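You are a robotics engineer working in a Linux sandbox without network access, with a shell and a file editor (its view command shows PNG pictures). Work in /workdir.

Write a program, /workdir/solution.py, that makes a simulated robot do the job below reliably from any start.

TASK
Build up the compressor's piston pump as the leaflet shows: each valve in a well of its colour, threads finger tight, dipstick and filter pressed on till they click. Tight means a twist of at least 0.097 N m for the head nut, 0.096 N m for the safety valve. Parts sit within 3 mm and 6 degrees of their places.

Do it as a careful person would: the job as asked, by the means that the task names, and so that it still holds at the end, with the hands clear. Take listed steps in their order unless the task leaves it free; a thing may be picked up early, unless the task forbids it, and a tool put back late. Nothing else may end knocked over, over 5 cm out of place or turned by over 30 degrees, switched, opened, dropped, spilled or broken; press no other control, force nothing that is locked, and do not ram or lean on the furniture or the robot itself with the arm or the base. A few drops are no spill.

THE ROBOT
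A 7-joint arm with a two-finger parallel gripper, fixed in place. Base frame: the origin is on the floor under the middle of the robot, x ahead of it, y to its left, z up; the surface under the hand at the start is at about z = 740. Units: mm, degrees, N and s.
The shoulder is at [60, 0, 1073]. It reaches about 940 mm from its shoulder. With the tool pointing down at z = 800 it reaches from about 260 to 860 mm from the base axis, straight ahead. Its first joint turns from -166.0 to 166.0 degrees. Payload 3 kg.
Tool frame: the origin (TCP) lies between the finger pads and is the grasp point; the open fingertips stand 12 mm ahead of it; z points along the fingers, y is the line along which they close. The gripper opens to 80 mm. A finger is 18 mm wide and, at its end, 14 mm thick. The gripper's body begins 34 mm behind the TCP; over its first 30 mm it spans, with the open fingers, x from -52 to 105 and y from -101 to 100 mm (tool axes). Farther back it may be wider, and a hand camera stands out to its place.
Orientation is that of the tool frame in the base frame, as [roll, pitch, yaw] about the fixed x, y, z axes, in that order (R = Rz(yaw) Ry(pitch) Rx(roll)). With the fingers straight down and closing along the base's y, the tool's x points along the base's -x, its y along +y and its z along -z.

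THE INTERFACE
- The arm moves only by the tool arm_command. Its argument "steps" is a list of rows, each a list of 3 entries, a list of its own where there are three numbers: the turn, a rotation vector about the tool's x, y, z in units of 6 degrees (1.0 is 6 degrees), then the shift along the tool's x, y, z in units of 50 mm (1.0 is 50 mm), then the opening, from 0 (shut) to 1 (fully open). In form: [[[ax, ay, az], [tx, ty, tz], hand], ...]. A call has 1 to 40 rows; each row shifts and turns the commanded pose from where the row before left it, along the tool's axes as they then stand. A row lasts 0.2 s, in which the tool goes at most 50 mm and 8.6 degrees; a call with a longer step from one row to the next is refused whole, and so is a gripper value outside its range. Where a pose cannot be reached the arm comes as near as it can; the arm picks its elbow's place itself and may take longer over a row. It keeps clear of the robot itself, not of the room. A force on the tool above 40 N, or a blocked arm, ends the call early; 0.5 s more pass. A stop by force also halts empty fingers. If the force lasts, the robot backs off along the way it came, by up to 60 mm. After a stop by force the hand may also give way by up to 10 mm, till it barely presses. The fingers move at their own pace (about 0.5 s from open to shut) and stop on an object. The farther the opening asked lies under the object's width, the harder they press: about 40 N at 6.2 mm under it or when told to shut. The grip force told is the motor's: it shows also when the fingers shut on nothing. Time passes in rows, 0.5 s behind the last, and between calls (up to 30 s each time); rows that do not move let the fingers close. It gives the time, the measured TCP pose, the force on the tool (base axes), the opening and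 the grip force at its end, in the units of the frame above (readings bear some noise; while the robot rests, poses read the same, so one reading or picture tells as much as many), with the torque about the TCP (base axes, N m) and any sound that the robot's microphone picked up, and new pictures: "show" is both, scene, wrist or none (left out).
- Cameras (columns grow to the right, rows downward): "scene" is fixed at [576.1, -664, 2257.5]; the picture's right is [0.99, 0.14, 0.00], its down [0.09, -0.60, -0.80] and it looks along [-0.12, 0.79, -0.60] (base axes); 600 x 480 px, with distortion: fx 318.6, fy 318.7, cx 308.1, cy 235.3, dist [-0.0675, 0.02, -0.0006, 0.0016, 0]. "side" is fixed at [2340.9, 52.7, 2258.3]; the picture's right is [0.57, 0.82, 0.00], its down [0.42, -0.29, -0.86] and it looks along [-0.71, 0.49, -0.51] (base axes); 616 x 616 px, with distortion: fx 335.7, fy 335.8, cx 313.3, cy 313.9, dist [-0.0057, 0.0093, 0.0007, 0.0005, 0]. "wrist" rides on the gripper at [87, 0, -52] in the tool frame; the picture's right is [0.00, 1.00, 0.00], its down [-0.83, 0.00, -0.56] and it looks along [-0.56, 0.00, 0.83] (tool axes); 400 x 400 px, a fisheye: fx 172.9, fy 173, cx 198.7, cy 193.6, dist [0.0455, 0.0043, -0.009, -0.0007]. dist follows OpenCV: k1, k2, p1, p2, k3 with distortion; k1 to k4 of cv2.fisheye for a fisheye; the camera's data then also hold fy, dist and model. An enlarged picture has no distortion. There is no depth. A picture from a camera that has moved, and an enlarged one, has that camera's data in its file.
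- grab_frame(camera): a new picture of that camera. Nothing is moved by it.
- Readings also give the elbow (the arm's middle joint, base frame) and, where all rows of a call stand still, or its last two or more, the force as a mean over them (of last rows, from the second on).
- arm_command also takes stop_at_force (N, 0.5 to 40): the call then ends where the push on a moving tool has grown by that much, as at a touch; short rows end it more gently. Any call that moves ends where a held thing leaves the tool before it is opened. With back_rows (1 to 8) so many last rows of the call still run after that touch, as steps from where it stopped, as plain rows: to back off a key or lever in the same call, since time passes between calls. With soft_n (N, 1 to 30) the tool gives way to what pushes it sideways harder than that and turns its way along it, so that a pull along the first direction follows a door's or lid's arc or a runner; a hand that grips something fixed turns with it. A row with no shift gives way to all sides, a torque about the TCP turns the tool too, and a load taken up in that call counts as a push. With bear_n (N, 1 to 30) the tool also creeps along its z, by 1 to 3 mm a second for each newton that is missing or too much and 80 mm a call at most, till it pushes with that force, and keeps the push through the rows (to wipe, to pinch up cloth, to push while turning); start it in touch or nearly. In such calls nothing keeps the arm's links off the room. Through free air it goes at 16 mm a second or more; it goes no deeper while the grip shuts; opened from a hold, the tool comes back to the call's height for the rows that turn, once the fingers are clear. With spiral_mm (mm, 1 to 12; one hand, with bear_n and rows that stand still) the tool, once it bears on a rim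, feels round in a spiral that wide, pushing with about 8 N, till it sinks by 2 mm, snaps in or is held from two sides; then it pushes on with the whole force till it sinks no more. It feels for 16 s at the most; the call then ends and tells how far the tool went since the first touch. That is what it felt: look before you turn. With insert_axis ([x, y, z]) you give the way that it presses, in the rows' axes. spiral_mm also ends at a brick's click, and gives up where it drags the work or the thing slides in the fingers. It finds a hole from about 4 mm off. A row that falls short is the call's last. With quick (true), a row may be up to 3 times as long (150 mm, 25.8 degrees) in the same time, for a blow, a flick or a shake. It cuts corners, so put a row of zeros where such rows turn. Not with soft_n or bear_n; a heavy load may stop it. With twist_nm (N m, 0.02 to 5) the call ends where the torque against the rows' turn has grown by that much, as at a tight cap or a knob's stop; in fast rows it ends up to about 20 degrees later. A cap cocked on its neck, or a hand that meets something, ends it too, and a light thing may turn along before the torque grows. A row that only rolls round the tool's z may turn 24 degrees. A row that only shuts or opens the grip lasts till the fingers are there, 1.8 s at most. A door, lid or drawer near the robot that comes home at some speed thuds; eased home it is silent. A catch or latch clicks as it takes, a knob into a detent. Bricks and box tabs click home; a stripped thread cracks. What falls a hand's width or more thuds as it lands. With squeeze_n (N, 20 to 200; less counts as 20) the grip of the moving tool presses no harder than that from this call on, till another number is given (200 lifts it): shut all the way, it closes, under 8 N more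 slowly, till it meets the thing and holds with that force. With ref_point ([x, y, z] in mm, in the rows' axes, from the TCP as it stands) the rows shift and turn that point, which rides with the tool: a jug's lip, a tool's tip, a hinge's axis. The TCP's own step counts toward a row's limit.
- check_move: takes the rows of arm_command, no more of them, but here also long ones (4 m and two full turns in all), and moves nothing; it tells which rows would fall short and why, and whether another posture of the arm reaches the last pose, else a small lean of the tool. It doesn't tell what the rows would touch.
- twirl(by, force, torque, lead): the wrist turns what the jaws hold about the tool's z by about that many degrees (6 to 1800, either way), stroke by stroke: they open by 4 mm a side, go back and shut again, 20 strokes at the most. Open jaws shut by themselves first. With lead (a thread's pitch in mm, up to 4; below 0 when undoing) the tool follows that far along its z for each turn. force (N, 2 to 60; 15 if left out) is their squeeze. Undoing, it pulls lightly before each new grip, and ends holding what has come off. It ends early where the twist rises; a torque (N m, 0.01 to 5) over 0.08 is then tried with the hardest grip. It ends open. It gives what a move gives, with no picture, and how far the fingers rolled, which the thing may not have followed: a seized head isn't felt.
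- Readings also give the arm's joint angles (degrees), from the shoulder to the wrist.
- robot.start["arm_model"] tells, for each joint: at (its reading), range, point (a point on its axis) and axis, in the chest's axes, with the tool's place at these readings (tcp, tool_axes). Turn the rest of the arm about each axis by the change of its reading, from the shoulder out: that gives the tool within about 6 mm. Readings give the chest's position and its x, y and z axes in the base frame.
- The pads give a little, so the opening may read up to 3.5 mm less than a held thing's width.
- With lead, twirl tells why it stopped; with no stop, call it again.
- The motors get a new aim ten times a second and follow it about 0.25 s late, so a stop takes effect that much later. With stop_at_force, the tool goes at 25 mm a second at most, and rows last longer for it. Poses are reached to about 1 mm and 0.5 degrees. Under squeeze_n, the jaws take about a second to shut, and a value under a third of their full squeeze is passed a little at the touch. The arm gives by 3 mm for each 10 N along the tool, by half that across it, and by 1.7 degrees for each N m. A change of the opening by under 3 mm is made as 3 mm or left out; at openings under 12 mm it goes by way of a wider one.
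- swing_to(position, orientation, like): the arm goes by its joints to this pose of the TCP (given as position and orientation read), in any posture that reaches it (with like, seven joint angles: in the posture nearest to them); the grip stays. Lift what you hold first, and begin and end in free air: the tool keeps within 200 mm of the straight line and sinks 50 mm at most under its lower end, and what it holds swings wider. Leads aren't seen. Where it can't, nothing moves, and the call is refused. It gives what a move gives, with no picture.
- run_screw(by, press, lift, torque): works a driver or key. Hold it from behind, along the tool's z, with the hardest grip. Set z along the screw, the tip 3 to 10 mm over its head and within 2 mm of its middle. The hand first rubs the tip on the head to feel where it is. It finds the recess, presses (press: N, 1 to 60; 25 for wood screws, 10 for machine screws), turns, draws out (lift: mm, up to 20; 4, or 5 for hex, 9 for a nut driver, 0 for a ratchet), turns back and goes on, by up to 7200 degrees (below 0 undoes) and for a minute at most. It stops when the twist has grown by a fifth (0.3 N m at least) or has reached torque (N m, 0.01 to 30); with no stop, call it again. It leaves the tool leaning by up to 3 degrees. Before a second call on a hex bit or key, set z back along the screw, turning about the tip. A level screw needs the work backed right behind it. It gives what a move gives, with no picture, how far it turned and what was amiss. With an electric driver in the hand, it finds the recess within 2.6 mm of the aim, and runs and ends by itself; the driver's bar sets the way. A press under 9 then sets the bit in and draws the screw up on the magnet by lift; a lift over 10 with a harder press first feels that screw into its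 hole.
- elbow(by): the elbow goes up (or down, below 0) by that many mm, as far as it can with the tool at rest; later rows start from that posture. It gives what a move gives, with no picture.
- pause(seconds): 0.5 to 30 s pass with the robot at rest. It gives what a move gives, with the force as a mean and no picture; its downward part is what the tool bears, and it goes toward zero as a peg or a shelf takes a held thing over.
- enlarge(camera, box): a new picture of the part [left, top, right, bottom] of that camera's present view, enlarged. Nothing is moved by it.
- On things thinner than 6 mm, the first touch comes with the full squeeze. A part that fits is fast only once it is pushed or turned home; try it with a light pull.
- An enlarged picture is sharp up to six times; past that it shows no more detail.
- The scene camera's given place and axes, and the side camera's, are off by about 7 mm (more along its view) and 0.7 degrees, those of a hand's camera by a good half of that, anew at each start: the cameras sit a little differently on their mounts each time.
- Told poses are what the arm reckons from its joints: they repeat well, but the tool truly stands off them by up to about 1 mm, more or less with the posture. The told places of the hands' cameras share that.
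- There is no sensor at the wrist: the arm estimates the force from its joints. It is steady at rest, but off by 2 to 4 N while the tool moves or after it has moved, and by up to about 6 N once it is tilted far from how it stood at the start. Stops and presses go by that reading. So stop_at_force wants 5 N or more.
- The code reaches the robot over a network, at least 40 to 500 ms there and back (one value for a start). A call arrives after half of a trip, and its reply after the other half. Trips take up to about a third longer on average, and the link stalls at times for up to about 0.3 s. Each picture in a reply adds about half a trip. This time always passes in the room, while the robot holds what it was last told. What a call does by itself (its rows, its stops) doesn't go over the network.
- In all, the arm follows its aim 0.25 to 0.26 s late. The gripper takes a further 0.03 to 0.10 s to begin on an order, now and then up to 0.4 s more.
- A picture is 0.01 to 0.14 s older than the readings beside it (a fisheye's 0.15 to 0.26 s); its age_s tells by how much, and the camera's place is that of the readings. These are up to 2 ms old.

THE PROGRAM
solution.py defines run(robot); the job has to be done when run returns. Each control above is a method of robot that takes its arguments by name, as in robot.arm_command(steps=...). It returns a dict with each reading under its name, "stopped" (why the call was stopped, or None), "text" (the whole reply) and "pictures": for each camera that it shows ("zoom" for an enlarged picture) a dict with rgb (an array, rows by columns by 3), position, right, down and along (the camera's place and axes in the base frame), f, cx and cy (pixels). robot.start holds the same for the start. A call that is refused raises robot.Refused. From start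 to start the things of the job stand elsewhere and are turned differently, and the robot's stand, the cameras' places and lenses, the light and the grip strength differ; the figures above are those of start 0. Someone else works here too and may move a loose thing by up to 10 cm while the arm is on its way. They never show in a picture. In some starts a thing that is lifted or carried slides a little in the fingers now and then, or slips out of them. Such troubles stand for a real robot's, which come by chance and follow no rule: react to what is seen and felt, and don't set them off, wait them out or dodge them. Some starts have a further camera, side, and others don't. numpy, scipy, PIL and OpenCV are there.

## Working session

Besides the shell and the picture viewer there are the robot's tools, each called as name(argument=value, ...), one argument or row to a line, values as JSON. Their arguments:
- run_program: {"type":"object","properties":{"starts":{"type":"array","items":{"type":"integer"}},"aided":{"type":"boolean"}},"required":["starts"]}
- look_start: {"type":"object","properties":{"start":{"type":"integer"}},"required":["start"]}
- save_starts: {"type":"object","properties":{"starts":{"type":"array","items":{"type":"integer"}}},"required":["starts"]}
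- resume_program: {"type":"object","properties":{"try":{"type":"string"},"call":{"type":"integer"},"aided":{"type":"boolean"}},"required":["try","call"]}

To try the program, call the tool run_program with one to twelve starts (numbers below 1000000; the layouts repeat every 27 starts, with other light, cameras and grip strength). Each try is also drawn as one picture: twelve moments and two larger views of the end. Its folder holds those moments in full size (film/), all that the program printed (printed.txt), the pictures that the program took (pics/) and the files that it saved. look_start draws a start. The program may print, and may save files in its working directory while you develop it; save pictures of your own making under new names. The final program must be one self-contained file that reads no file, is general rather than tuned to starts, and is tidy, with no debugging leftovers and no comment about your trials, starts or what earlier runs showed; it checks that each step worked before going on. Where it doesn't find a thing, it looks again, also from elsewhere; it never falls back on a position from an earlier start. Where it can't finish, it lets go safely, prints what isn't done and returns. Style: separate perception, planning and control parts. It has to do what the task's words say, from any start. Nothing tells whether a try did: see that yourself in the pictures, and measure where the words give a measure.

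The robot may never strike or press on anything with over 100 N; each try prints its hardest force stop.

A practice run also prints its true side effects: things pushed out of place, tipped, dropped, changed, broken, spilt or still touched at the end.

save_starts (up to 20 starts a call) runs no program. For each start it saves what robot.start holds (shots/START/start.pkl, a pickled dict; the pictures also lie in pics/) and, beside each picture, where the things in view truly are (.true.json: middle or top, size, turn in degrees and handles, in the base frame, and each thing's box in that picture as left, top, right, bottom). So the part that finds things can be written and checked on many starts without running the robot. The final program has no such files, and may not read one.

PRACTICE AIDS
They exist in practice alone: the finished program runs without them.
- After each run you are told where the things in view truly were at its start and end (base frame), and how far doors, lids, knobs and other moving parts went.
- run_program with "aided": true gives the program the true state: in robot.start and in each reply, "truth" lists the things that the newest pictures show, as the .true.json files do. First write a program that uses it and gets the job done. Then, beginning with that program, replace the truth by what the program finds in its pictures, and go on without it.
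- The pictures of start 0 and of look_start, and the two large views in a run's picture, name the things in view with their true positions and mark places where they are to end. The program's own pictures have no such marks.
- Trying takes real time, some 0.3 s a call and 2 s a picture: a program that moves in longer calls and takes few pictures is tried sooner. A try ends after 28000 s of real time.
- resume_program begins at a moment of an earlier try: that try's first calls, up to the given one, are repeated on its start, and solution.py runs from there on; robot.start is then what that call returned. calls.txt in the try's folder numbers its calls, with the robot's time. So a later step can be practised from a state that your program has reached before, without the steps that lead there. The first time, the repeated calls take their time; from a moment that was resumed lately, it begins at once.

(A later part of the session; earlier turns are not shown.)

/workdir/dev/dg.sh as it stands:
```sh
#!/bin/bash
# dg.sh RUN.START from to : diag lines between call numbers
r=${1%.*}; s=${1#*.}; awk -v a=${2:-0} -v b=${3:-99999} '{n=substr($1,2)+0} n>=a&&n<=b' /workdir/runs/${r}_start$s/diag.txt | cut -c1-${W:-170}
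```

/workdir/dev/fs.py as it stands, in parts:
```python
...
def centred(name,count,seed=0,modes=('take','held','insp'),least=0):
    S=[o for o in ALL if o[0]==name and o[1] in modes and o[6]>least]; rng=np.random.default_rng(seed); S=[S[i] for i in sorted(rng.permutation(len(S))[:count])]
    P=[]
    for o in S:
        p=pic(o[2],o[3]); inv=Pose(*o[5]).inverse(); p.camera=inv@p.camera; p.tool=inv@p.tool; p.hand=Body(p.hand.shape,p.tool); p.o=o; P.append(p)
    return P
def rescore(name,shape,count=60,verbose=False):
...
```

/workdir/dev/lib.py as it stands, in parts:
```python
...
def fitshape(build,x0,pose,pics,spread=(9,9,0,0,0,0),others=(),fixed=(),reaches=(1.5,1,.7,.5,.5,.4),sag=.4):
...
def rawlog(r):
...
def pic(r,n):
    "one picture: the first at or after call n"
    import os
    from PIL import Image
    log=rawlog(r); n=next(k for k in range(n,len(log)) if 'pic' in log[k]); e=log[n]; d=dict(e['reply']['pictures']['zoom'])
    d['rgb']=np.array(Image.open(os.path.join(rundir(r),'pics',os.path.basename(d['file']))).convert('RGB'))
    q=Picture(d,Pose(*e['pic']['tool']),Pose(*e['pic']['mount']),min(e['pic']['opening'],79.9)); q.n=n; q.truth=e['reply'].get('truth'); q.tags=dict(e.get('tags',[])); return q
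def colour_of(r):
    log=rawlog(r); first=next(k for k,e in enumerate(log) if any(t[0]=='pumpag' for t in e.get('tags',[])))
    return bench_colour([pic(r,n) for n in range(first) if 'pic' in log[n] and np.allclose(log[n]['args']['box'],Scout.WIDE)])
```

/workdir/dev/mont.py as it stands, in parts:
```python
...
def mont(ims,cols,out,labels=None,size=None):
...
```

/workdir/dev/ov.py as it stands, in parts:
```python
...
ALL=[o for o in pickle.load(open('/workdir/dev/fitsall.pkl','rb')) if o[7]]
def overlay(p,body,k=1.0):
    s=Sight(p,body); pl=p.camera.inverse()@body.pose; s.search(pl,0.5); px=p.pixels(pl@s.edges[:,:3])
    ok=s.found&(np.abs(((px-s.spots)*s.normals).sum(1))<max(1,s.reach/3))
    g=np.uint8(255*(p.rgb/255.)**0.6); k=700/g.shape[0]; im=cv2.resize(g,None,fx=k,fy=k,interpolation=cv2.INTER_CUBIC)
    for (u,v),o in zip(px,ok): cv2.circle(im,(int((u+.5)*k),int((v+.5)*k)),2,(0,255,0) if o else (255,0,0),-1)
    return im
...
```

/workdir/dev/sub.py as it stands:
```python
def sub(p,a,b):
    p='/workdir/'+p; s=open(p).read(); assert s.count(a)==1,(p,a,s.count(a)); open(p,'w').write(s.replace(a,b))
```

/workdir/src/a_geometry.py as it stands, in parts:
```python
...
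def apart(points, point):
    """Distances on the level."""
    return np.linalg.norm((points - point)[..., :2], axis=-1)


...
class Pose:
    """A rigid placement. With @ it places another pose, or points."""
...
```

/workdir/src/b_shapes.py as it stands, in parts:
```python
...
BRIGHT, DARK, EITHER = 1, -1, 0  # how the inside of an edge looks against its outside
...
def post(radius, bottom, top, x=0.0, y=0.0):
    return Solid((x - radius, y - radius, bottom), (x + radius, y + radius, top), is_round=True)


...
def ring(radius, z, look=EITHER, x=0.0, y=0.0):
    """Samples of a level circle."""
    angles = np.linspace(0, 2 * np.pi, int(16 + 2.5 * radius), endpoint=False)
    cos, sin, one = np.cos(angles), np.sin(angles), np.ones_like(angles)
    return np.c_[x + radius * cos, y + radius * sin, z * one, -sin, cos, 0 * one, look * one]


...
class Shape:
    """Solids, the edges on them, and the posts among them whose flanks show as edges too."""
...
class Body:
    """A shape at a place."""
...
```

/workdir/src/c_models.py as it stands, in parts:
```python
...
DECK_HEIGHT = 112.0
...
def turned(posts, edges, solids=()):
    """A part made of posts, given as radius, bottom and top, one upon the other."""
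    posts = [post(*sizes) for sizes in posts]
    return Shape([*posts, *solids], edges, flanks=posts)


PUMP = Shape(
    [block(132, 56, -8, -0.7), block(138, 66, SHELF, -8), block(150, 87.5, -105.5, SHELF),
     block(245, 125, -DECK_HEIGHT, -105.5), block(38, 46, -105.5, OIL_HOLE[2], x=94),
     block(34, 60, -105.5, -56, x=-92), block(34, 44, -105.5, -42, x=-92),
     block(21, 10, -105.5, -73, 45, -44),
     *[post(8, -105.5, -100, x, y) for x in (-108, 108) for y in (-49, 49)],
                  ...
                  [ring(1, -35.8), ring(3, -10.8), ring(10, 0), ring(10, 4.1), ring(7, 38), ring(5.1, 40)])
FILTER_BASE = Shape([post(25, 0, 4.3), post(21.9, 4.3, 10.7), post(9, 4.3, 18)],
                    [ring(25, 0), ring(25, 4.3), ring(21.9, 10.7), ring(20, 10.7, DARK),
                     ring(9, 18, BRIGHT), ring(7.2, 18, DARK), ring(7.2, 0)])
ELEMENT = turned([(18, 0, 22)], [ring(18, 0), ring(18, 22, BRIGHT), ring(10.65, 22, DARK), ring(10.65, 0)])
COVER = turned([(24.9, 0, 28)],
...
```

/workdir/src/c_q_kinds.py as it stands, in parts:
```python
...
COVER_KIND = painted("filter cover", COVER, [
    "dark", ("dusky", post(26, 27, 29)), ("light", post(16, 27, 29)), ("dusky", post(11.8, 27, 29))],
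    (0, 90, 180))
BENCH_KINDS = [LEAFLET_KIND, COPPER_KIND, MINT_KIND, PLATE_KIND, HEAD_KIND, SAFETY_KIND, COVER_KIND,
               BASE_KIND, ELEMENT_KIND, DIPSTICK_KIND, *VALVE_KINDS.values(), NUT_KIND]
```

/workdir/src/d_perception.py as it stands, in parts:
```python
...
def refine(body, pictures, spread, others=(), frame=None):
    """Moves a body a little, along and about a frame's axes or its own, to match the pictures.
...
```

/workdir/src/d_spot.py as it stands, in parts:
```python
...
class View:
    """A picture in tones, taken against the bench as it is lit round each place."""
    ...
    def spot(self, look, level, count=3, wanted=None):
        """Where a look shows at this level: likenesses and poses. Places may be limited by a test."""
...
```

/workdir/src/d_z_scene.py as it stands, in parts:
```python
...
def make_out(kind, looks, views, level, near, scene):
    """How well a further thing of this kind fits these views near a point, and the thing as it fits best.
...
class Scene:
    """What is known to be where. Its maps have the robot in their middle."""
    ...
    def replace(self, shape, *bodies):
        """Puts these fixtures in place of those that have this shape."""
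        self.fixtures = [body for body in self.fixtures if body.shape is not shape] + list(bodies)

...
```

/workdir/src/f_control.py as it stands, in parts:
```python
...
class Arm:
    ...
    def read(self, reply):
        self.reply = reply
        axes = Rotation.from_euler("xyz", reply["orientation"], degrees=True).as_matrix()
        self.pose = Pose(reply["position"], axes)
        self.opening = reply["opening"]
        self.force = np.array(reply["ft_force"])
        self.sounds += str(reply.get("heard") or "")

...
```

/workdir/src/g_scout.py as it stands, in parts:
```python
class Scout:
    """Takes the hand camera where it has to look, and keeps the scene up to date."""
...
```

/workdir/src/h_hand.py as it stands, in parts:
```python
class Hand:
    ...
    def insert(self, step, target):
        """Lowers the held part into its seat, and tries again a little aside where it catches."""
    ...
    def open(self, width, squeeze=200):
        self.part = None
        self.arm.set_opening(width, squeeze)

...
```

View /workdir/view/a.png

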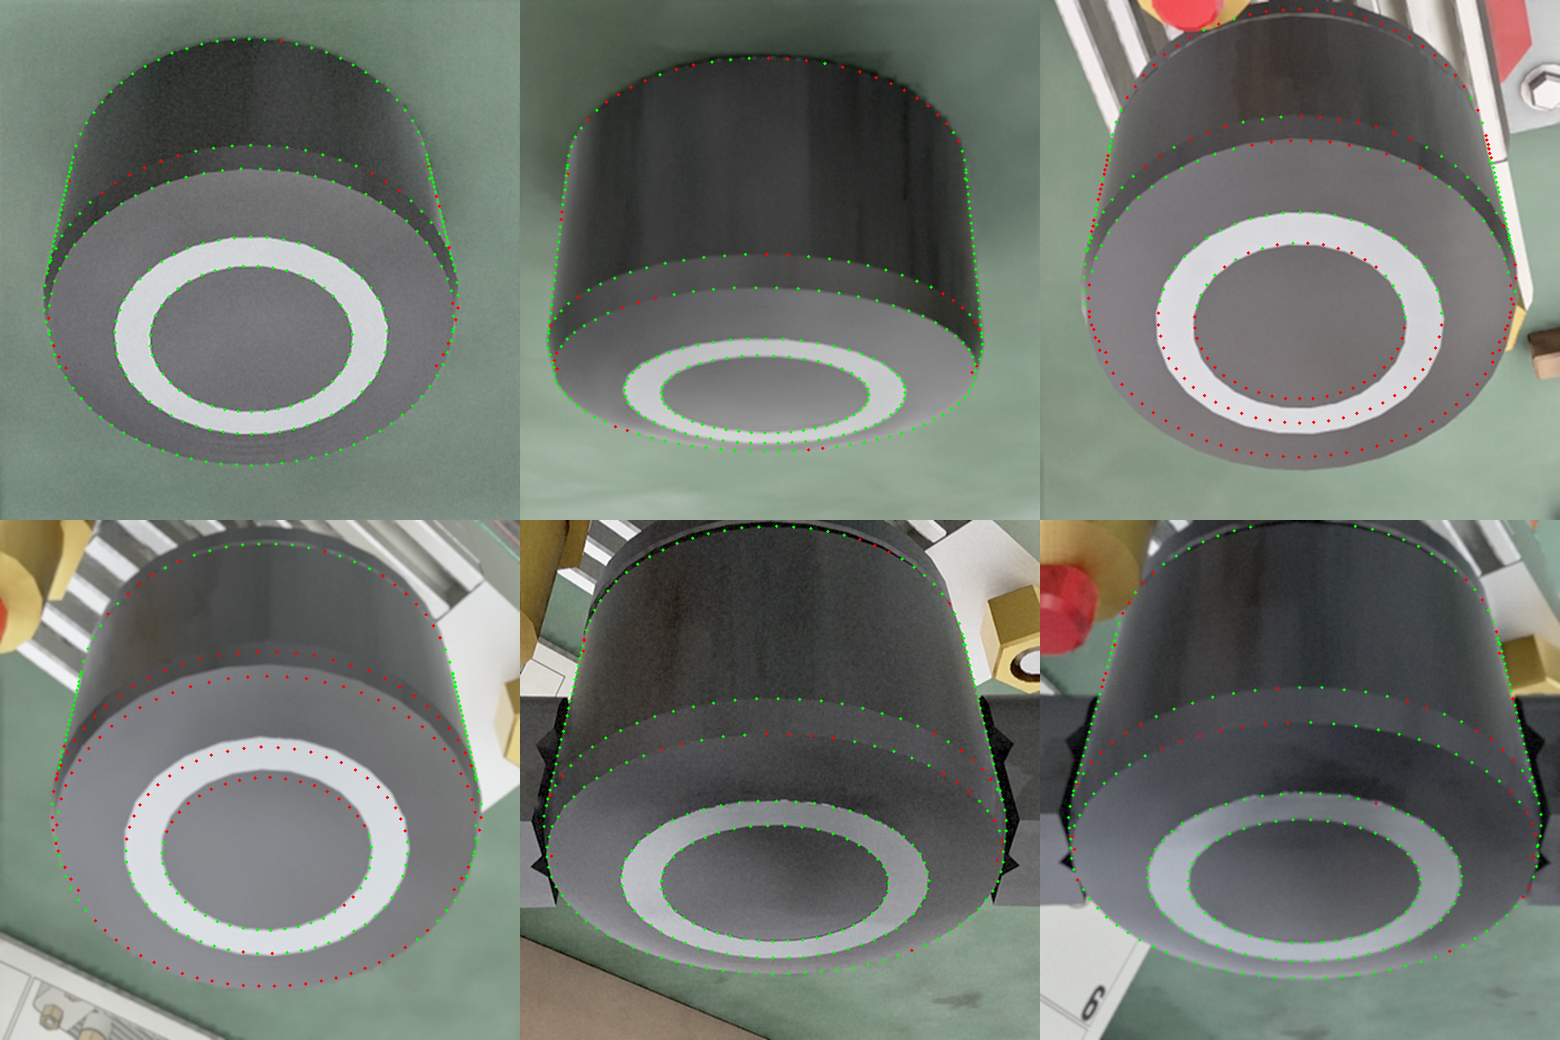

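```bash
cd /workdir/dev; cat > /tmp/t7.py <<'EOF'
import sys; sys.path.insert(0,'/workdir/dev')
from fs import *
N=turned([(24.95, 0, 23.7)],[ring(24.95, 0), ring(23, 0), ring(24.95, 23.7), ring(24, 26.7), ring(16, 28.35, BRIGHT), ring(11.9, 28.35, DARK)],[post(23.8, 23.7, 26.7), post(15.8, 26.7, 28.2)])
rescore('COVER',N,30)
EOF
timeout 500 python /tmp/t7.py & timeout 300 python ov.py FILTER_BASE; wait
```

```text
take 22 old [0.23 0.28 0.47 0.55] new [0.4  0.57 0.67 0.77] shift [-0.07  0.03  0.    0.  ] [0.41 0.08 0.   0.  ]
held 31 old [0.64 0.65 0.66 0.7 ] new [0.8  0.82 0.84 0.87] shift [ 0.26  0.01 -0.18  0.48] [0.05 0.02 0.02 0.48]
insp 14 old [0.47 0.5  0.54 0.64] new [0.76 0.79 0.83 0.86] shift [ 0.33 -0.   -0.27  0.33] [0.14 0.05 0.85 0.97]
```

View /workdir/view/a.png

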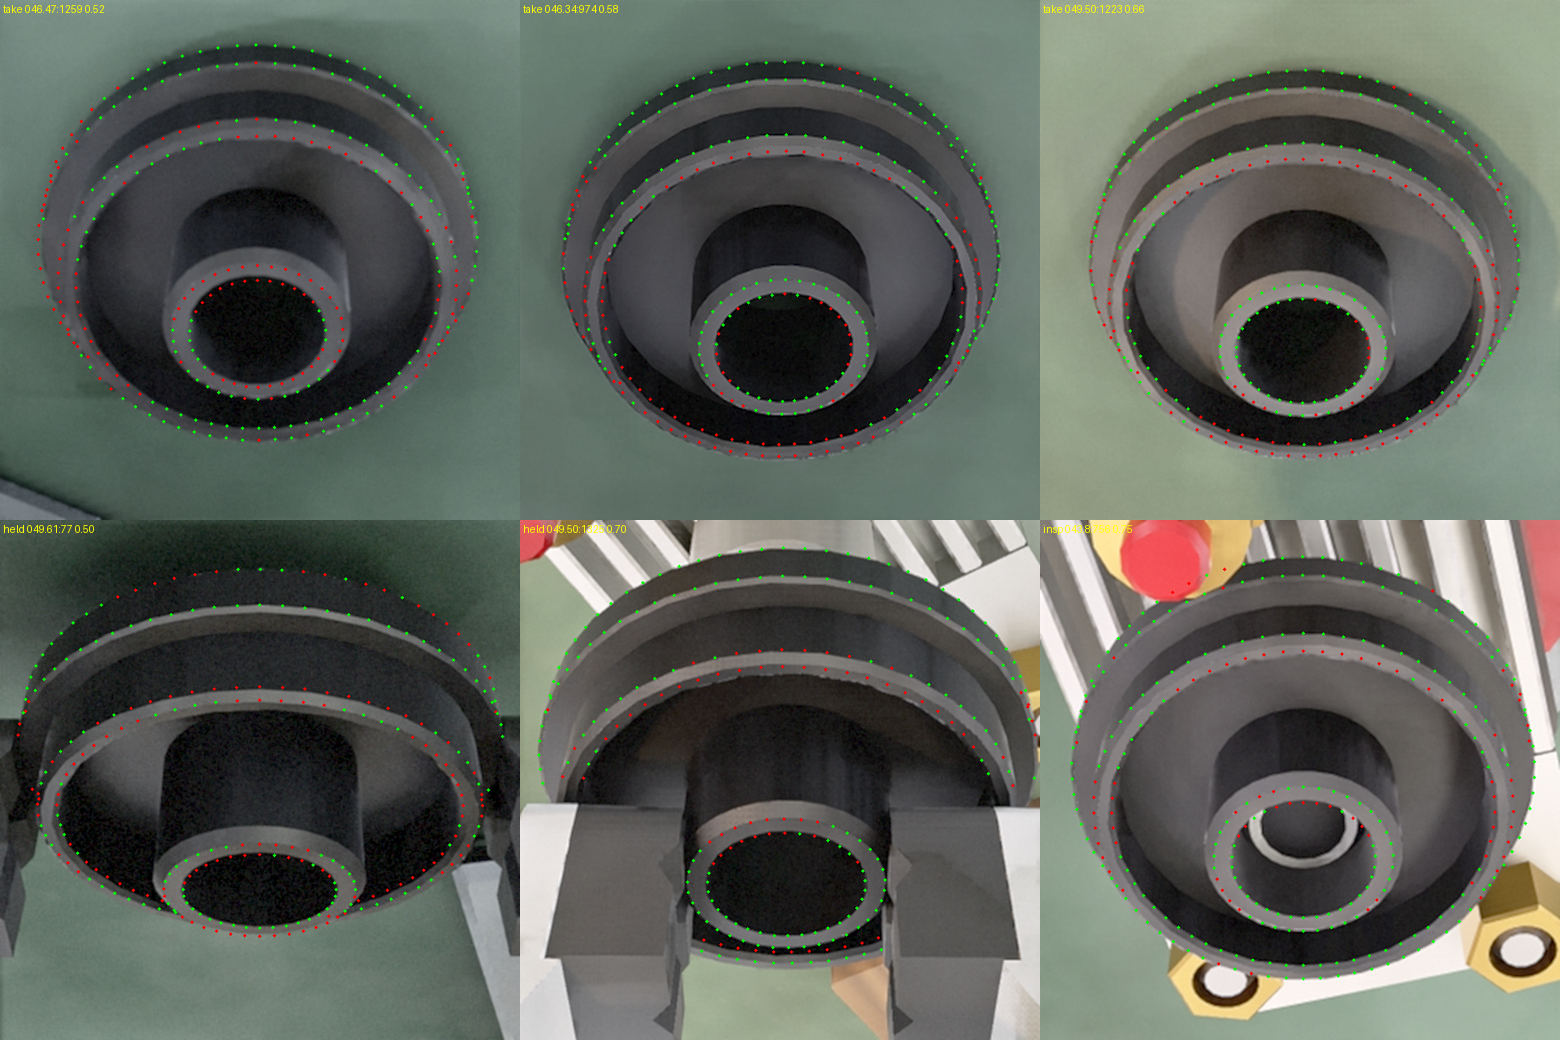

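```bash
cd /workdir/dev; cat > /tmp/t6.py <<'EOF'
import sys; sys.path.insert(0,'/workdir/dev')
from fs import *
P=centred('FILTER_BASE',20,modes=('take','insp'),least=0.5)+centred('FILTER_BASE',12,modes=('held',),least=0.45)
def build(R,z1,rw,zw,r2,z2,r3,z3,r4,z4,r5,z5,r6,z6):
    return Shape([post(24.9,0,4.2),post(21.7,4.2,10.2),post(9.7,4.3,16),post(8.8,16,17.8)],[ring(25,0),ring(R,z1),ring(rw,zw),ring(r2,z2),ring(r3,z3,DARK),ring(r4,z4,BRIGHT),ring(r5,z5,BRIGHT),ring(r6,z6,DARK)])
sh,poses=fitshape(build,dict(R=25,z1=4.3,rw=22,zw=4.3,r2=21.9,z2=10.5,r3=20,z3=11.2,r4=10,z4=16.5,r5=9,z5=18,r6=7.2,z6=18),Pose(),P,spread=(0,0,0,0,0,0),sag=1.0,reaches=(.7,.7,.5,.5,.4,.4))
mont([overlay(p,Body(sh,q)) for p,q in list(zip(P,poses))[::6]],3,'/workdir/view/a.png',None,size=520)
EOF
timeout 500 python /tmp/t6.py
```

```text
pose [0. 0. 0.] 0.0 med 0.31 sag [0.59 0.06 1.13] 
    R=25.03(0.01) z1=4.35(0.02) rw=22.06(0.01) zw=4.84(0.03) r2=22.01(0.01) z2=11.09(0.02) r3=19.70(0.01) z3=11.21(0.02) r4=10.04(0.01) z4=16.86(0.02) r5=9.01(0.01) z5=17.88(0.02) r6=7.32(0.01) z6=17.83(0.02)
```

View /workdir/view/a.png

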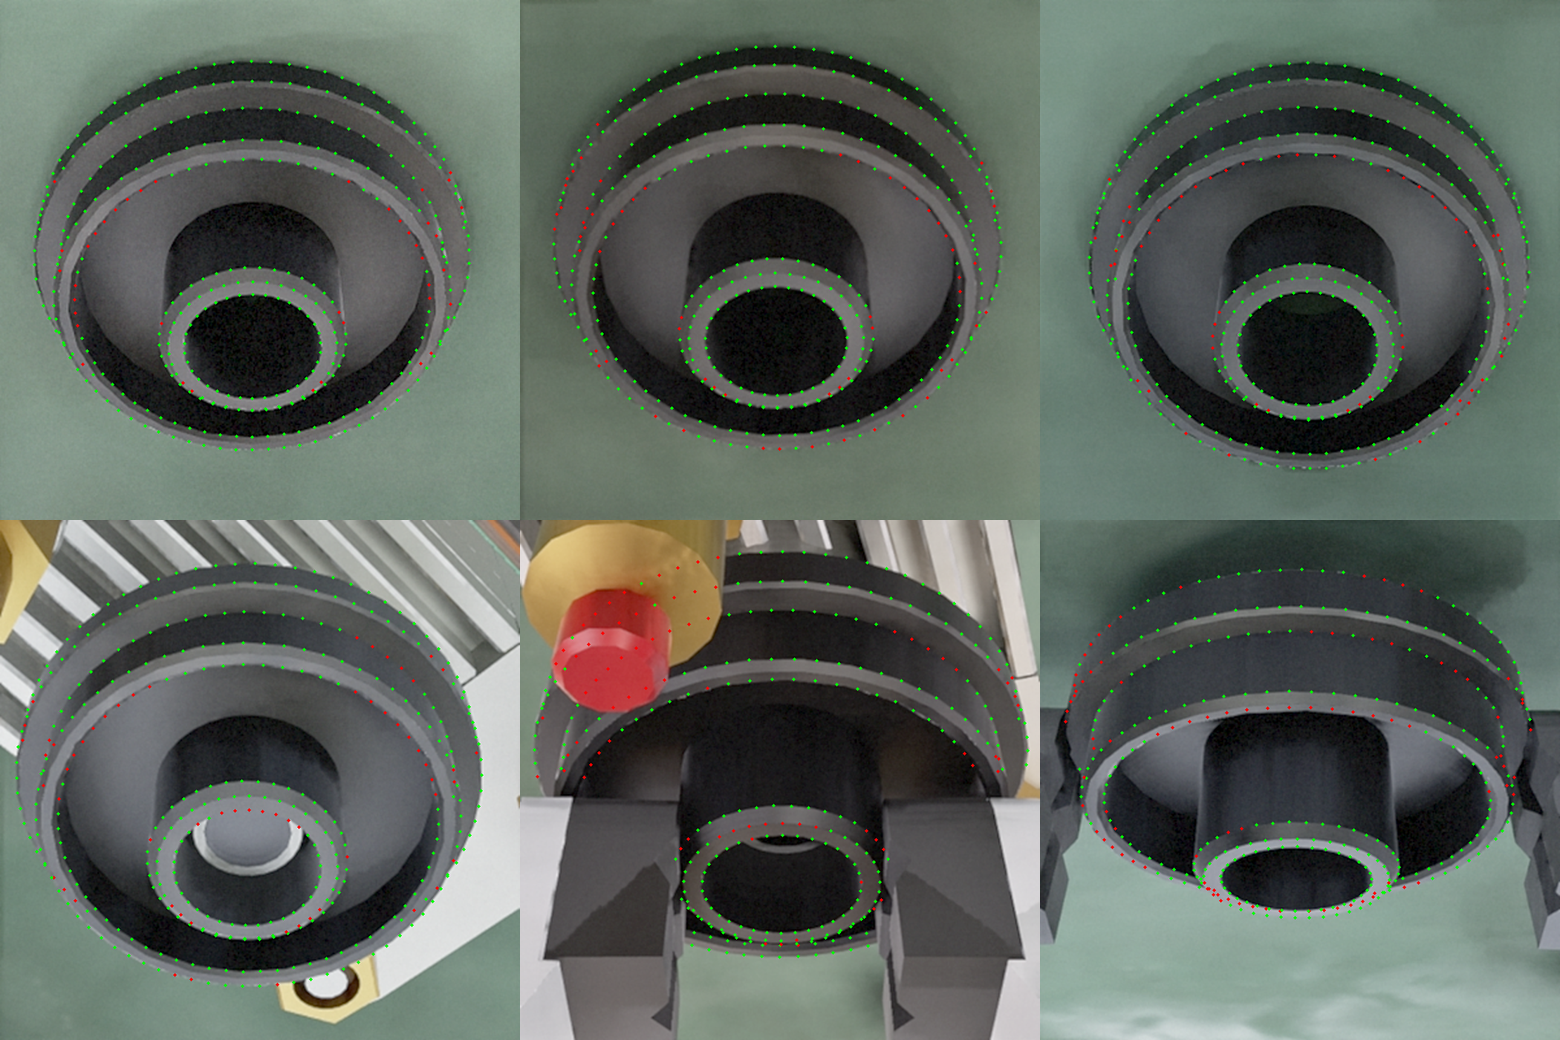

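```bash
cd /workdir/dev; cat > /tmp/t7.py <<'EOF'
import sys; sys.path.insert(0,'/workdir/dev')
from fs import *
N=Shape([post(25, 0, 4.3), post(21.9, 4.3, 11), post(9.9, 4.3, 16.8), post(9, 16.8, 17.8)],
 [ring(25, 0), ring(25, 4.35), ring(22, 4.85), ring(22, 11.1), ring(19.7, 11.2, DARK), ring(10, 16.85, BRIGHT), ring(9, 17.85), ring(7.3, 17.85, DARK), ring(7.2, 0)])
rescore('FILTER_BASE',N,30)
EOF
timeout 500 python /tmp/t7.py & timeout 300 python ov.py DIPSTICK; wait
```

```text
take 32 old [0.12 0.53 0.58 0.66] new [0.15 0.57 0.63 0.8 ] shift [-0.04  0.    0.    0.  ] [0.18 0.61 0.   0.  ]
held 36 old [0.49 0.54 0.63 0.71] new [0.7  0.73 0.75 0.81] shift [-0.26  0.01  0.28  0.79] [0.14 0.05 0.06 0.41]
insp 14 old [0.71 0.73 0.75 0.78] new [0.78 0.78 0.81 0.83] shift [-0.04 -0.02 -0.11  0.22] [0.04 0.01 0.05 0.09]
```

View /workdir/view/a.png

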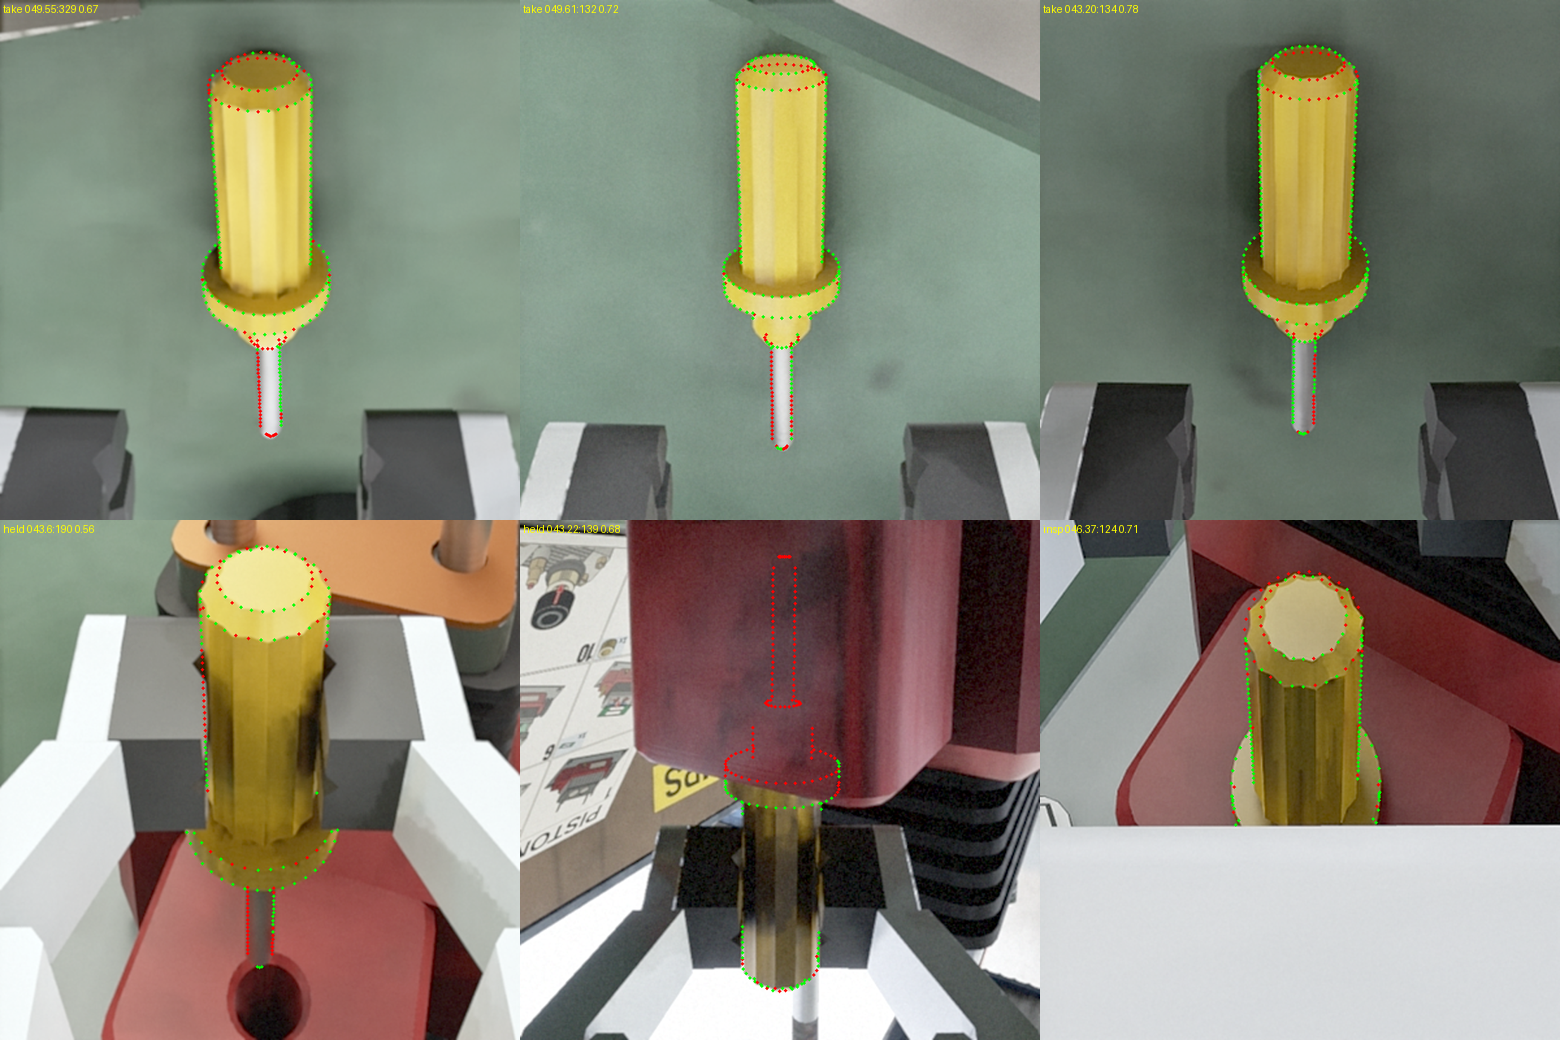

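```bash
cd /workdir/dev; cat > /tmp/t6.py <<'EOF'
import sys; sys.path.insert(0,'/workdir/dev')
from fs import *
P=centred('DIPSTICK',20,modes=('take',),least=0.6)+[p for p in centred('DIPSTICK',40,modes=('held',),least=0.55) if (Pose(*p.o[5]).p[2]<790 and Pose(*p.o[5]).tilt>30) or Pose(*p.o[5]).p[2]>825]
print(len(P))
def build(rr,rp,rc,zc,rh,rt,zt,r0,z0,r3,z3,re,ze):
    return turned([(rr,-35,-11),(rp,-7.5,0),(rc,0,zc),(rh,zc,38)],[ring(r0,z0),ring(r3,z3),ring(rc,0),ring(rc,zc),ring(re,ze),ring(rt,zt)])
sh,poses=fitshape(build,dict(rr=1.6,rp=5.15,rc=10,zc=4.1,rh=7,rt=5.1,zt=40,r0=1,z0=-35.8,r3=3,z3=-10.8,re=7,ze=38),Pose(),P,spread=(0,0,0,0,0,0),sag=1.0,reaches=(.7,.7,.5,.5,.4,.4))
EOF
timeout 500 python /tmp/t6.py
```

```text
55
pose [0. 0. 0.] 0.0 med 0.39 sag [0.77 0.11 0.68] 
    rr=1.93(0.01) rp=5.10(0.02) rc=9.97(0.01) zc=4.06(0.02) rh=6.99(0.01) rt=4.92(0.01) zt=40.00(0.02) r0=0.99(0.03) z0=-35.93(0.03) r3=2.96(0.02) z3=-11.01(0.02) re=6.92(0.01) ze=38.01(0.02)
```

```bash
cd /workdir; cat > /tmp/e3.py <<'EOF'
import sys; sys.path.insert(0,'/workdir/dev')
from sub import sub
s=open('/workdir/src/c_models.py').read()
a=s.index('FILTER_BASE = '); b=s.index('ELEMENT = '); c=s.index('COVER = '); d=s.index('BLOCK = ')
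s=s[:a]+'''FILTER_BASE = Shape([post(25, 0, 4.3), post(21.9, 4.3, 11), post(9.9, 4.3, 16.8), post(9, 16.8, 17.8)],
                    [ring(25, 0), ring(25, 4.35), ring(22, 4.85), ring(22, 11.1), ring(19.7, 11.2, DARK),
                     ring(10, 16.85, BRIGHT), ring(9, 17.85), ring(7.3, 17.85, DARK), ring(7.2, 0)])
'''+s[b:c]+'''COVER = turned([(24.95, 0, 23.7)],
               [ring(24.95, 0), ring(23, 0), ring(24.95, 23.7), ring(24, 26.7),
                ring(16, 28.35, BRIGHT), ring(11.9, 28.35, DARK)],
               [post(23.8, 23.7, 26.7), post(15.8, 26.7, 28.2)])
'''+s[d:]
open('/workdir/src/c_models.py','w').write(s)
sub('src/c_q_kinds.py','("dusky", post(26, 27, 29)), ("light", post(16, 27, 29))','("dusky", post(26, 26, 29)), ("light", post(16, 27, 29))')
EOF
python /tmp/e3.py; cd dev; cat > cmp.py <<'EOF'
"cmp.py kind: wide likeness and confirm fit at the true place, as logged and with the present source"
from lib import *
import os,collections
kind=[k for k in BENCH_KINDS if k.name==sys.argv[1]][0]
for k in kind.looks: print(round(k.resting.tilt),collections.Counter(k.paints),len(k.around),k.resting.p)
T=[];F=[]
for d in sorted(glob.glob('/workdir/runs/04[69]_start*')):
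    r=os.path.basename(d).replace('_start','.'); log=rawlog(r); col=None; k=0
    for n,e in enumerate(log):
        for t,v in e.get('tags',[]):
            if t=='confirm' and v['kind']==kind.name and (v['fit']>0.2) and k<9:
                p=pic(r,n); col=colour_of(r) if col is None else col; sc=Scene(); sc.colour=col; sc.level=740.
                pump=[w for x in log for u,w in x.get('tags',[]) if u=='scene'][0]['pump']; sc.pump=Body(PUMP,Pose(*pump)); sc.fixtures.append(sc.pump); sc.level=sc.pump.pose.p[2]-DECK_HEIGHT
                looks=kind.looks[:1] if n<80 else kind.looks; k+=1
                fit,th=make_out(kind,looks,[View(p,col,sc.level)],v['level'],v['at'],sc)
                true=any(x['name']==kind.name and apart(np.array(x['centre']),v['at'])<30 for x in p.truth or [])
                w=next(j for j in range(n,0,-1) if 'pic' in log[j] and np.allclose(log[j]['args']['box'],Scout.WIDE))
                V=View(pic(r,w),col,sc.level); lk=max([s for look in looks for s,q in V.spot(look,v['level'],1,lambda pts:apart(pts,v['at'])<20)] or [0])
                (T if true else F).append((v['fit'],fit,v['wide'],lk))
for name,A in (('true',T),('false',F)):
    A=np.array(A); print(name,len(A)); [print('  ',t,np.percentile(A[:,i],[0,10,50,90,100])) for i,t in enumerate(('old fit','new fit','old wide','new wide'))] if len(A) else 0
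EOF
(timeout 550 python cmp.py "filter cover" > /tmp/c1.txt 2>&1 &  timeout 550 python cmp.py "filter base" > /tmp/c2.txt 2>&1; wait); cat /tmp/c1.txt /tmp/c2.txt
```

```text
0 Counter({'dusky': 61, 'light': 8}) 52 [-0. -0. -0.]
90 Counter({'dark': 78, 'dusky': 11}) 60 [-14.1   -0.    24.91]
180 Counter({'dark': 69}) 52 [-0.  -0.  28.2]
true 19
   old fit [0.57 0.61 0.65 0.72 0.73]
   new fit [0.7  0.76 0.82 0.89 0.91]
   old wide [0.77 0.87 0.94 0.95 0.96]
   new wide [0.77 0.88 0.94 0.95 0.95]
false 23
   old fit [0.2  0.21 0.34 0.68 0.81]
   new fit [0.11 0.16 0.3  0.88 0.9 ]
   old wide [0.75 0.77 0.88 0.95 0.96]
   new wide [0.75 0.8  0.91 0.95 0.95]
0 Counter({'dark': 53}) 40 [-0. -0. -0.]
180 Counter({'dark': 69}) 40 [-0.  -0.  17.8]
true 43
   old fit [0.29 0.37 0.68 0.76 0.82]
   new fit [0.28 0.35 0.55 0.66 0.79]
   old wide [0.78 0.87 0.96 0.97 0.97]
   new wide [0.78 0.89 0.96 0.97 0.97]
false 1
   old fit [0.2 0.2 0.2 0.2 0.2]
   new fit [0.18 0.18 0.18 0.18 0.18]
   old wide [0.69 0.69 0.69 0.69 0.69]
   new wide [0.85 0.85 0.85 0.85 0.85]
```

```bash
cd /workdir/dev; cat > /tmp/t8.py <<'EOF'
import sys; sys.path.insert(0,'/workdir/dev')
from fs import *
import os
E=dict(a=ring(25,0),b=ring(25,4.35),c=ring(22,4.85),d=ring(22,11.1),e=ring(19.7,11.2,DARK),f=ring(10,16.85,BRIGHT),g=ring(9,17.85),h=ring(7.3,17.85,DARK),i=ring(7.2,0),j=ring(10,4.85))
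S=[post(25, 0, 4.3), post(21.9, 4.3, 11), post(9.9, 4.3, 16.8), post(9, 16.8, 17.8)]
far=[]
for d in sorted(glob.glob('/workdir/runs/04[69]_start*')):
    r=os.path.basename(d).replace('_start','.'); log=rawlog(r)
    sc=[w for x in log for u,w in x.get('tags',[]) if u=='scene'][0]; po=[Pose(p,R) for m,p,R in sc['things'] if m=='filter base']
    for n,e in enumerate(log[:90]):
        for t,v in e.get('tags',[]):
            if t=='confirm' and v['kind']=='filter base' and v['fit']>0.45 and po and apart(v['at'],po[0].p)<10: far.append((pic(r,n),po[0]))
near={m:[(pic(o[2],o[3]),Pose(*o[5])) for o in [o for o in ALL if o[0]=='FILTER_BASE' and o[1]==m and o[6]>.4][::k]] for m,k in (('take',2),('held',4))}
def ev(sh,L,spread): return np.percentile([refine(Body(sh,po),[p],spread)[1] for p,po in L],[0,10,50])
old=Shape([post(25, 0, 4.3), post(21.9, 4.3, 10.7), post(9, 4.3, 18)],[ring(25, 0), ring(25, 4.3), ring(21.9, 10.7), ring(20, 10.7, DARK),ring(9, 18, BRIGHT), ring(7.2, 18, DARK), ring(7.2, 0)])
print(len(far))
for name in ('old','abcdefghi','abdefhi','abcdefhi','abdfhi','abdefhij','abcdfhi','adefhi'):
    sh=old if name=='old' else Shape(S,[E[c] for c in name])
    print(name,'far',ev(sh,far,(3,3,0,0,0,0)),'take',ev(sh,near['take'],(3,3,0,0,0,0)),'held',ev(sh,near['held'],(2,2,3,3,3,0)),flush=True)
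EOF
timeout 550 python /tmp/t8.py
```

```text
24
old far [0.67 0.71 0.79] take [0.51 0.54 0.64] held [0.55 0.6  0.7 ]
abcdefghi far [0.56 0.56 0.66] take [0.56 0.59 0.76] held [0.73 0.75 0.8 ]
abdefhi far [0.49 0.53 0.63] take [0.55 0.55 0.76] held [0.73 0.78 0.81]
abcdefhi far [0.49 0.53 0.63] take [0.56 0.56 0.77] held [0.71 0.74 0.79]
abdfhi far [0.56 0.59 0.71] take [0.48 0.59 0.79] held [0.72 0.79 0.83]
abdefhij far [0.49 0.53 0.63] take [0.55 0.55 0.76] held [0.73 0.78 0.81]
abcdfhi far [0.58 0.6  0.72] take [0.55 0.58 0.8 ] held [0.69 0.76 0.8 ]
adefhi far [0.45 0.48 0.58] take [0.47 0.61 0.75] held [0.72 0.74 0.8 ]
```

```bash
cd /workdir/dev; sed -i "s/for name in ('old'.*/E['G']=ring(9,17.85,BRIGHT); E['F']=ring(10,16.85); E['E']=ring(19.7,11.2)\nfor name in ('abdeGhi','abdGhi','abcdGhi','abdfGhi','abcdfGhi','abdFhi','abcdFghi','abcdEFghi'):/" /tmp/t8.py; timeout 550 python /tmp/t8.py
```

```text
24
abdeGhi far [0.6  0.62 0.71] take [0.52 0.55 0.75] held [0.72 0.78 0.85]
abdGhi far [0.69 0.73 0.81] take [0.53 0.58 0.8 ] held [0.73 0.78 0.87]
abcdGhi far [0.7  0.72 0.81] take [0.53 0.58 0.79] held [0.7  0.77 0.81]
abdfGhi far [0.6  0.66 0.74] take [0.58 0.6  0.8 ] held [0.71 0.76 0.83]
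abcdfGhi far [0.62 0.65 0.74] take [0.56 0.6  0.82] held [0.69 0.74 0.8 ]
abdFhi far [0.64 0.69 0.77] take [0.49 0.59 0.8 ] held [0.73 0.79 0.83]
abcdFghi far [0.67 0.72 0.79] take [0.57 0.61 0.82] held [0.73 0.76 0.83]
abcdEFghi far [0.62 0.64 0.74] take [0.57 0.59 0.78] held [0.7  0.74 0.81]
```

```bash
cd /workdir; cat > /tmp/e4.py <<'EOF'
import sys; sys.path.insert(0,'/workdir/dev')
from sub import sub
sub('src/c_models.py','''                    [ring(25, 0), ring(25, 4.35), ring(22, 4.85), ring(22, 11.1), ring(19.7, 11.2, DARK),
                     ring(10, 16.85, BRIGHT), ring(9, 17.85), ring(7.3, 17.85, DARK), ring(7.2, 0)])''','''                    [ring(25, 0), ring(25, 4.35), ring(22, 11.1),
                     ring(9, 17.85, BRIGHT), ring(7.3, 17.85, DARK), ring(7.2, 0)])''')
EOF
python /tmp/e4.py; W=200 dev/dg.sh 049.41 906 1010 | grep -v "doubt\|seen" | head -60
```

```text
[906 1918s]   block [535. 627. 760.] -79 []
[906 1918s]   stray safety valve 0.60 [423.9 148.1 748.6] tilt 90 ('true', [424.0, 147.0, 748.0], 90)
[906 1918s] searched; lacks [] cpu 7
[906 1918s] moving safety valve r 404 None cpu 1
[906 1918s] NUDGE ('side', array([  6., -41.,  13.]), 8, array([-45., 122.,   0.])) cpu 93
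[914 1973s]     dragged [([1.0, -3.0, -1.0], ''), ([2.0, -3.0, -3.0], ''), ([2.0, -3.0, -1.0], '')]
[914 1973s]    lost at [393. 234. 749.] pump frame [ -34. -107. -104.]
[921 1979s]   stray safety valve 0.14 [452.1 160.6 792.9] tilt 0 ('true', [488.0, 179.0, 864.0], 0)
[923 1979s]   stray safety valve 0.00 [495.6 101.  792.9] tilt 0 ('true', [488.0, 179.0, 864.0], 0)
[930 1994s]   block [535. 627. 760.] -79 []
[930 1994s]   stray safety valve 0.52 [419.6 221.1 749.5] tilt 90 ('true', [420.0, 222.0, 748.0], 90)
[930 1994s] searched; lacks [] cpu 7
[930 1994s] moving safety valve r 428 lean 42 [ 0.  0. 31.] w 13 roll 0 skew -30 rake 0 floor 1.5 cpu 1
[930 1994s] SAFETY VALVE MOVE r 428 lean 42 [ 0.  0. 31.] w 13 roll 0 skew -30 rake 0 floor 1.5 cpu 1
[938 2011s]       held [ 6.5  0.4 -3.2  2.   4.1 30.3] 0.66 lag [ 0.1  0.3 -0.1] F [ 4. -2. -3.] 
[938 2011s]     took ag 0.66 off [-0.2 -0.3 -0.6] op 12.2
[938 2011s]     way (31, [29, 51, 36, 36, 35, 35, 35, 35, 35, 35, 35]) cpu 0.9
[940 2021s]     carried; q [49.7, 76.3, 3.1, 39.1, -28.8, 100.1, -34.5]
[944 2027s]     set down [558. 427. 749.] tilt 90
[944 2027s] SAFETY VALVE direct r 655 lean 81 [ 0.  0. 21.] w 17 roll 0 skew -30 rake 0 floor 1.5 cpu 1
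[952 2041s]       held [ 6.   0.  -1.2  0.2 -0.4 29.8] 0.88 lag [ 0.3 -1.3  0.2] F [ 1. -2. -3.] 
[952 2041s]     took ag 0.88 off [-0.3 -0.5  1.7] op 18.2
[952 2041s]     way (28, [27, 36, 50, 96, 184, 204, 204, 204, 204, 204]) cpu 1.0
[954 2050s]     carried; q [-50.9, 40.1, 52.9, 121.3, 37.9, 80.7, -136.4]
[955 2050s]     host off=[ 0.45 -0.27 -0.3 ] agreement=0.82
[957 2051s]       held [ 6.8  0.  -0.5  0.3 -0.5 30. ] 0.64 lag [ 0.3 -1.2 -1.1] F [ 1. -0. -2.] 
[959 2053s]       held [ 6.5 -0.5 -0.3 -0.3  0.2 29.2] 0.93 lag [-0.1 -1.3 -1.5] F [ 0.  0. -4.] 
[961 2056s]    !! look_at_held Trouble('it cannot be made out between the fingers')
[961 2056s]     way (29, [181, 204, 197, 167, 151, 126, 50, 33, 33, 33]) cpu 0.8
[963 2066s]     carried; q [30.0, 49.5, 15.7, 90.2, -24.5, 50.3, -31.8]
[967 2072s]     set down [558. 427. 749.] tilt 90
[967 2072s] SAFETY VALVE direct r 656 lean 81 [ 0.  0. 21.] w 17 roll 0 skew -30 rake 0 floor 1.5 cpu 2
[971 2080s]    !! take Missing('it is not where it was')
[971 2080s]    lost at [558. 448. 749.] pump frame [-248.   59. -103.]
[988 2106s]   block [535. 627. 760.] -79 ([535.0, 626.0, 760.0], -79.0)
[988 2106s]   stray safety valve 0.56 [556.9 439.7 749. ] tilt 90 ('true', [558.0, 441.0, 748.0], 90)
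[988 2106s] searched; lacks [] cpu 10
[988 2106s] SAFETY VALVE direct r 650 lean 81 [ 0.  0. 21.] w 17 roll 0 skew -30 rake 0 floor 1.5 cpu 1
[996 2126s]       held [ 6.5 -0.1 -0.1 -0.1  0.2 29.9] 0.90 lag [ 0.3 -0.1 -0.7] F [ 0. -2. -3.] 
[996 2126s]     took ag 0.90 off [0.1 0.1 0.3] op 18.2
[996 2126s]     way (29, [26, 36, 95, 96, 186, 208, 208, 208, 208, 208]) cpu 1.3
[998 2136s]     carried; q [-50.0, 38.3, 51.9, 121.3, 39.3, 82.2, -136.5]
[999 2136s]     host off=[ 0.03 -0.09  0.54] agreement=0.94
[1001 2137s]       held [ 7.  -0.1  0.5 -0.1  0.2 30.4] 0.72 lag [ 0.1 -0.7 -2.9] F [ 0. -1. -1.] 
[1003 2139s]    !! look_at_held Trouble('it cannot be made out between the fingers')
[1003 2139s]     way (28, [185, 204, 195, 153, 137, 50, 34, 33, 33, 33]) cpu 1.1
[1005 2150s]     carried; q [30.2, 49.0, 15.3, 90.7, -24.1, 49.9, -32.1]
[1009 2156s]     set down [558. 427. 749.] tilt 90
[1009 2156s] SAFETY VALVE direct r 656 lean 81 [ 0.  0. 21.] w 17 roll 0 skew -30 rake 0 floor 1.5 cpu 1
```

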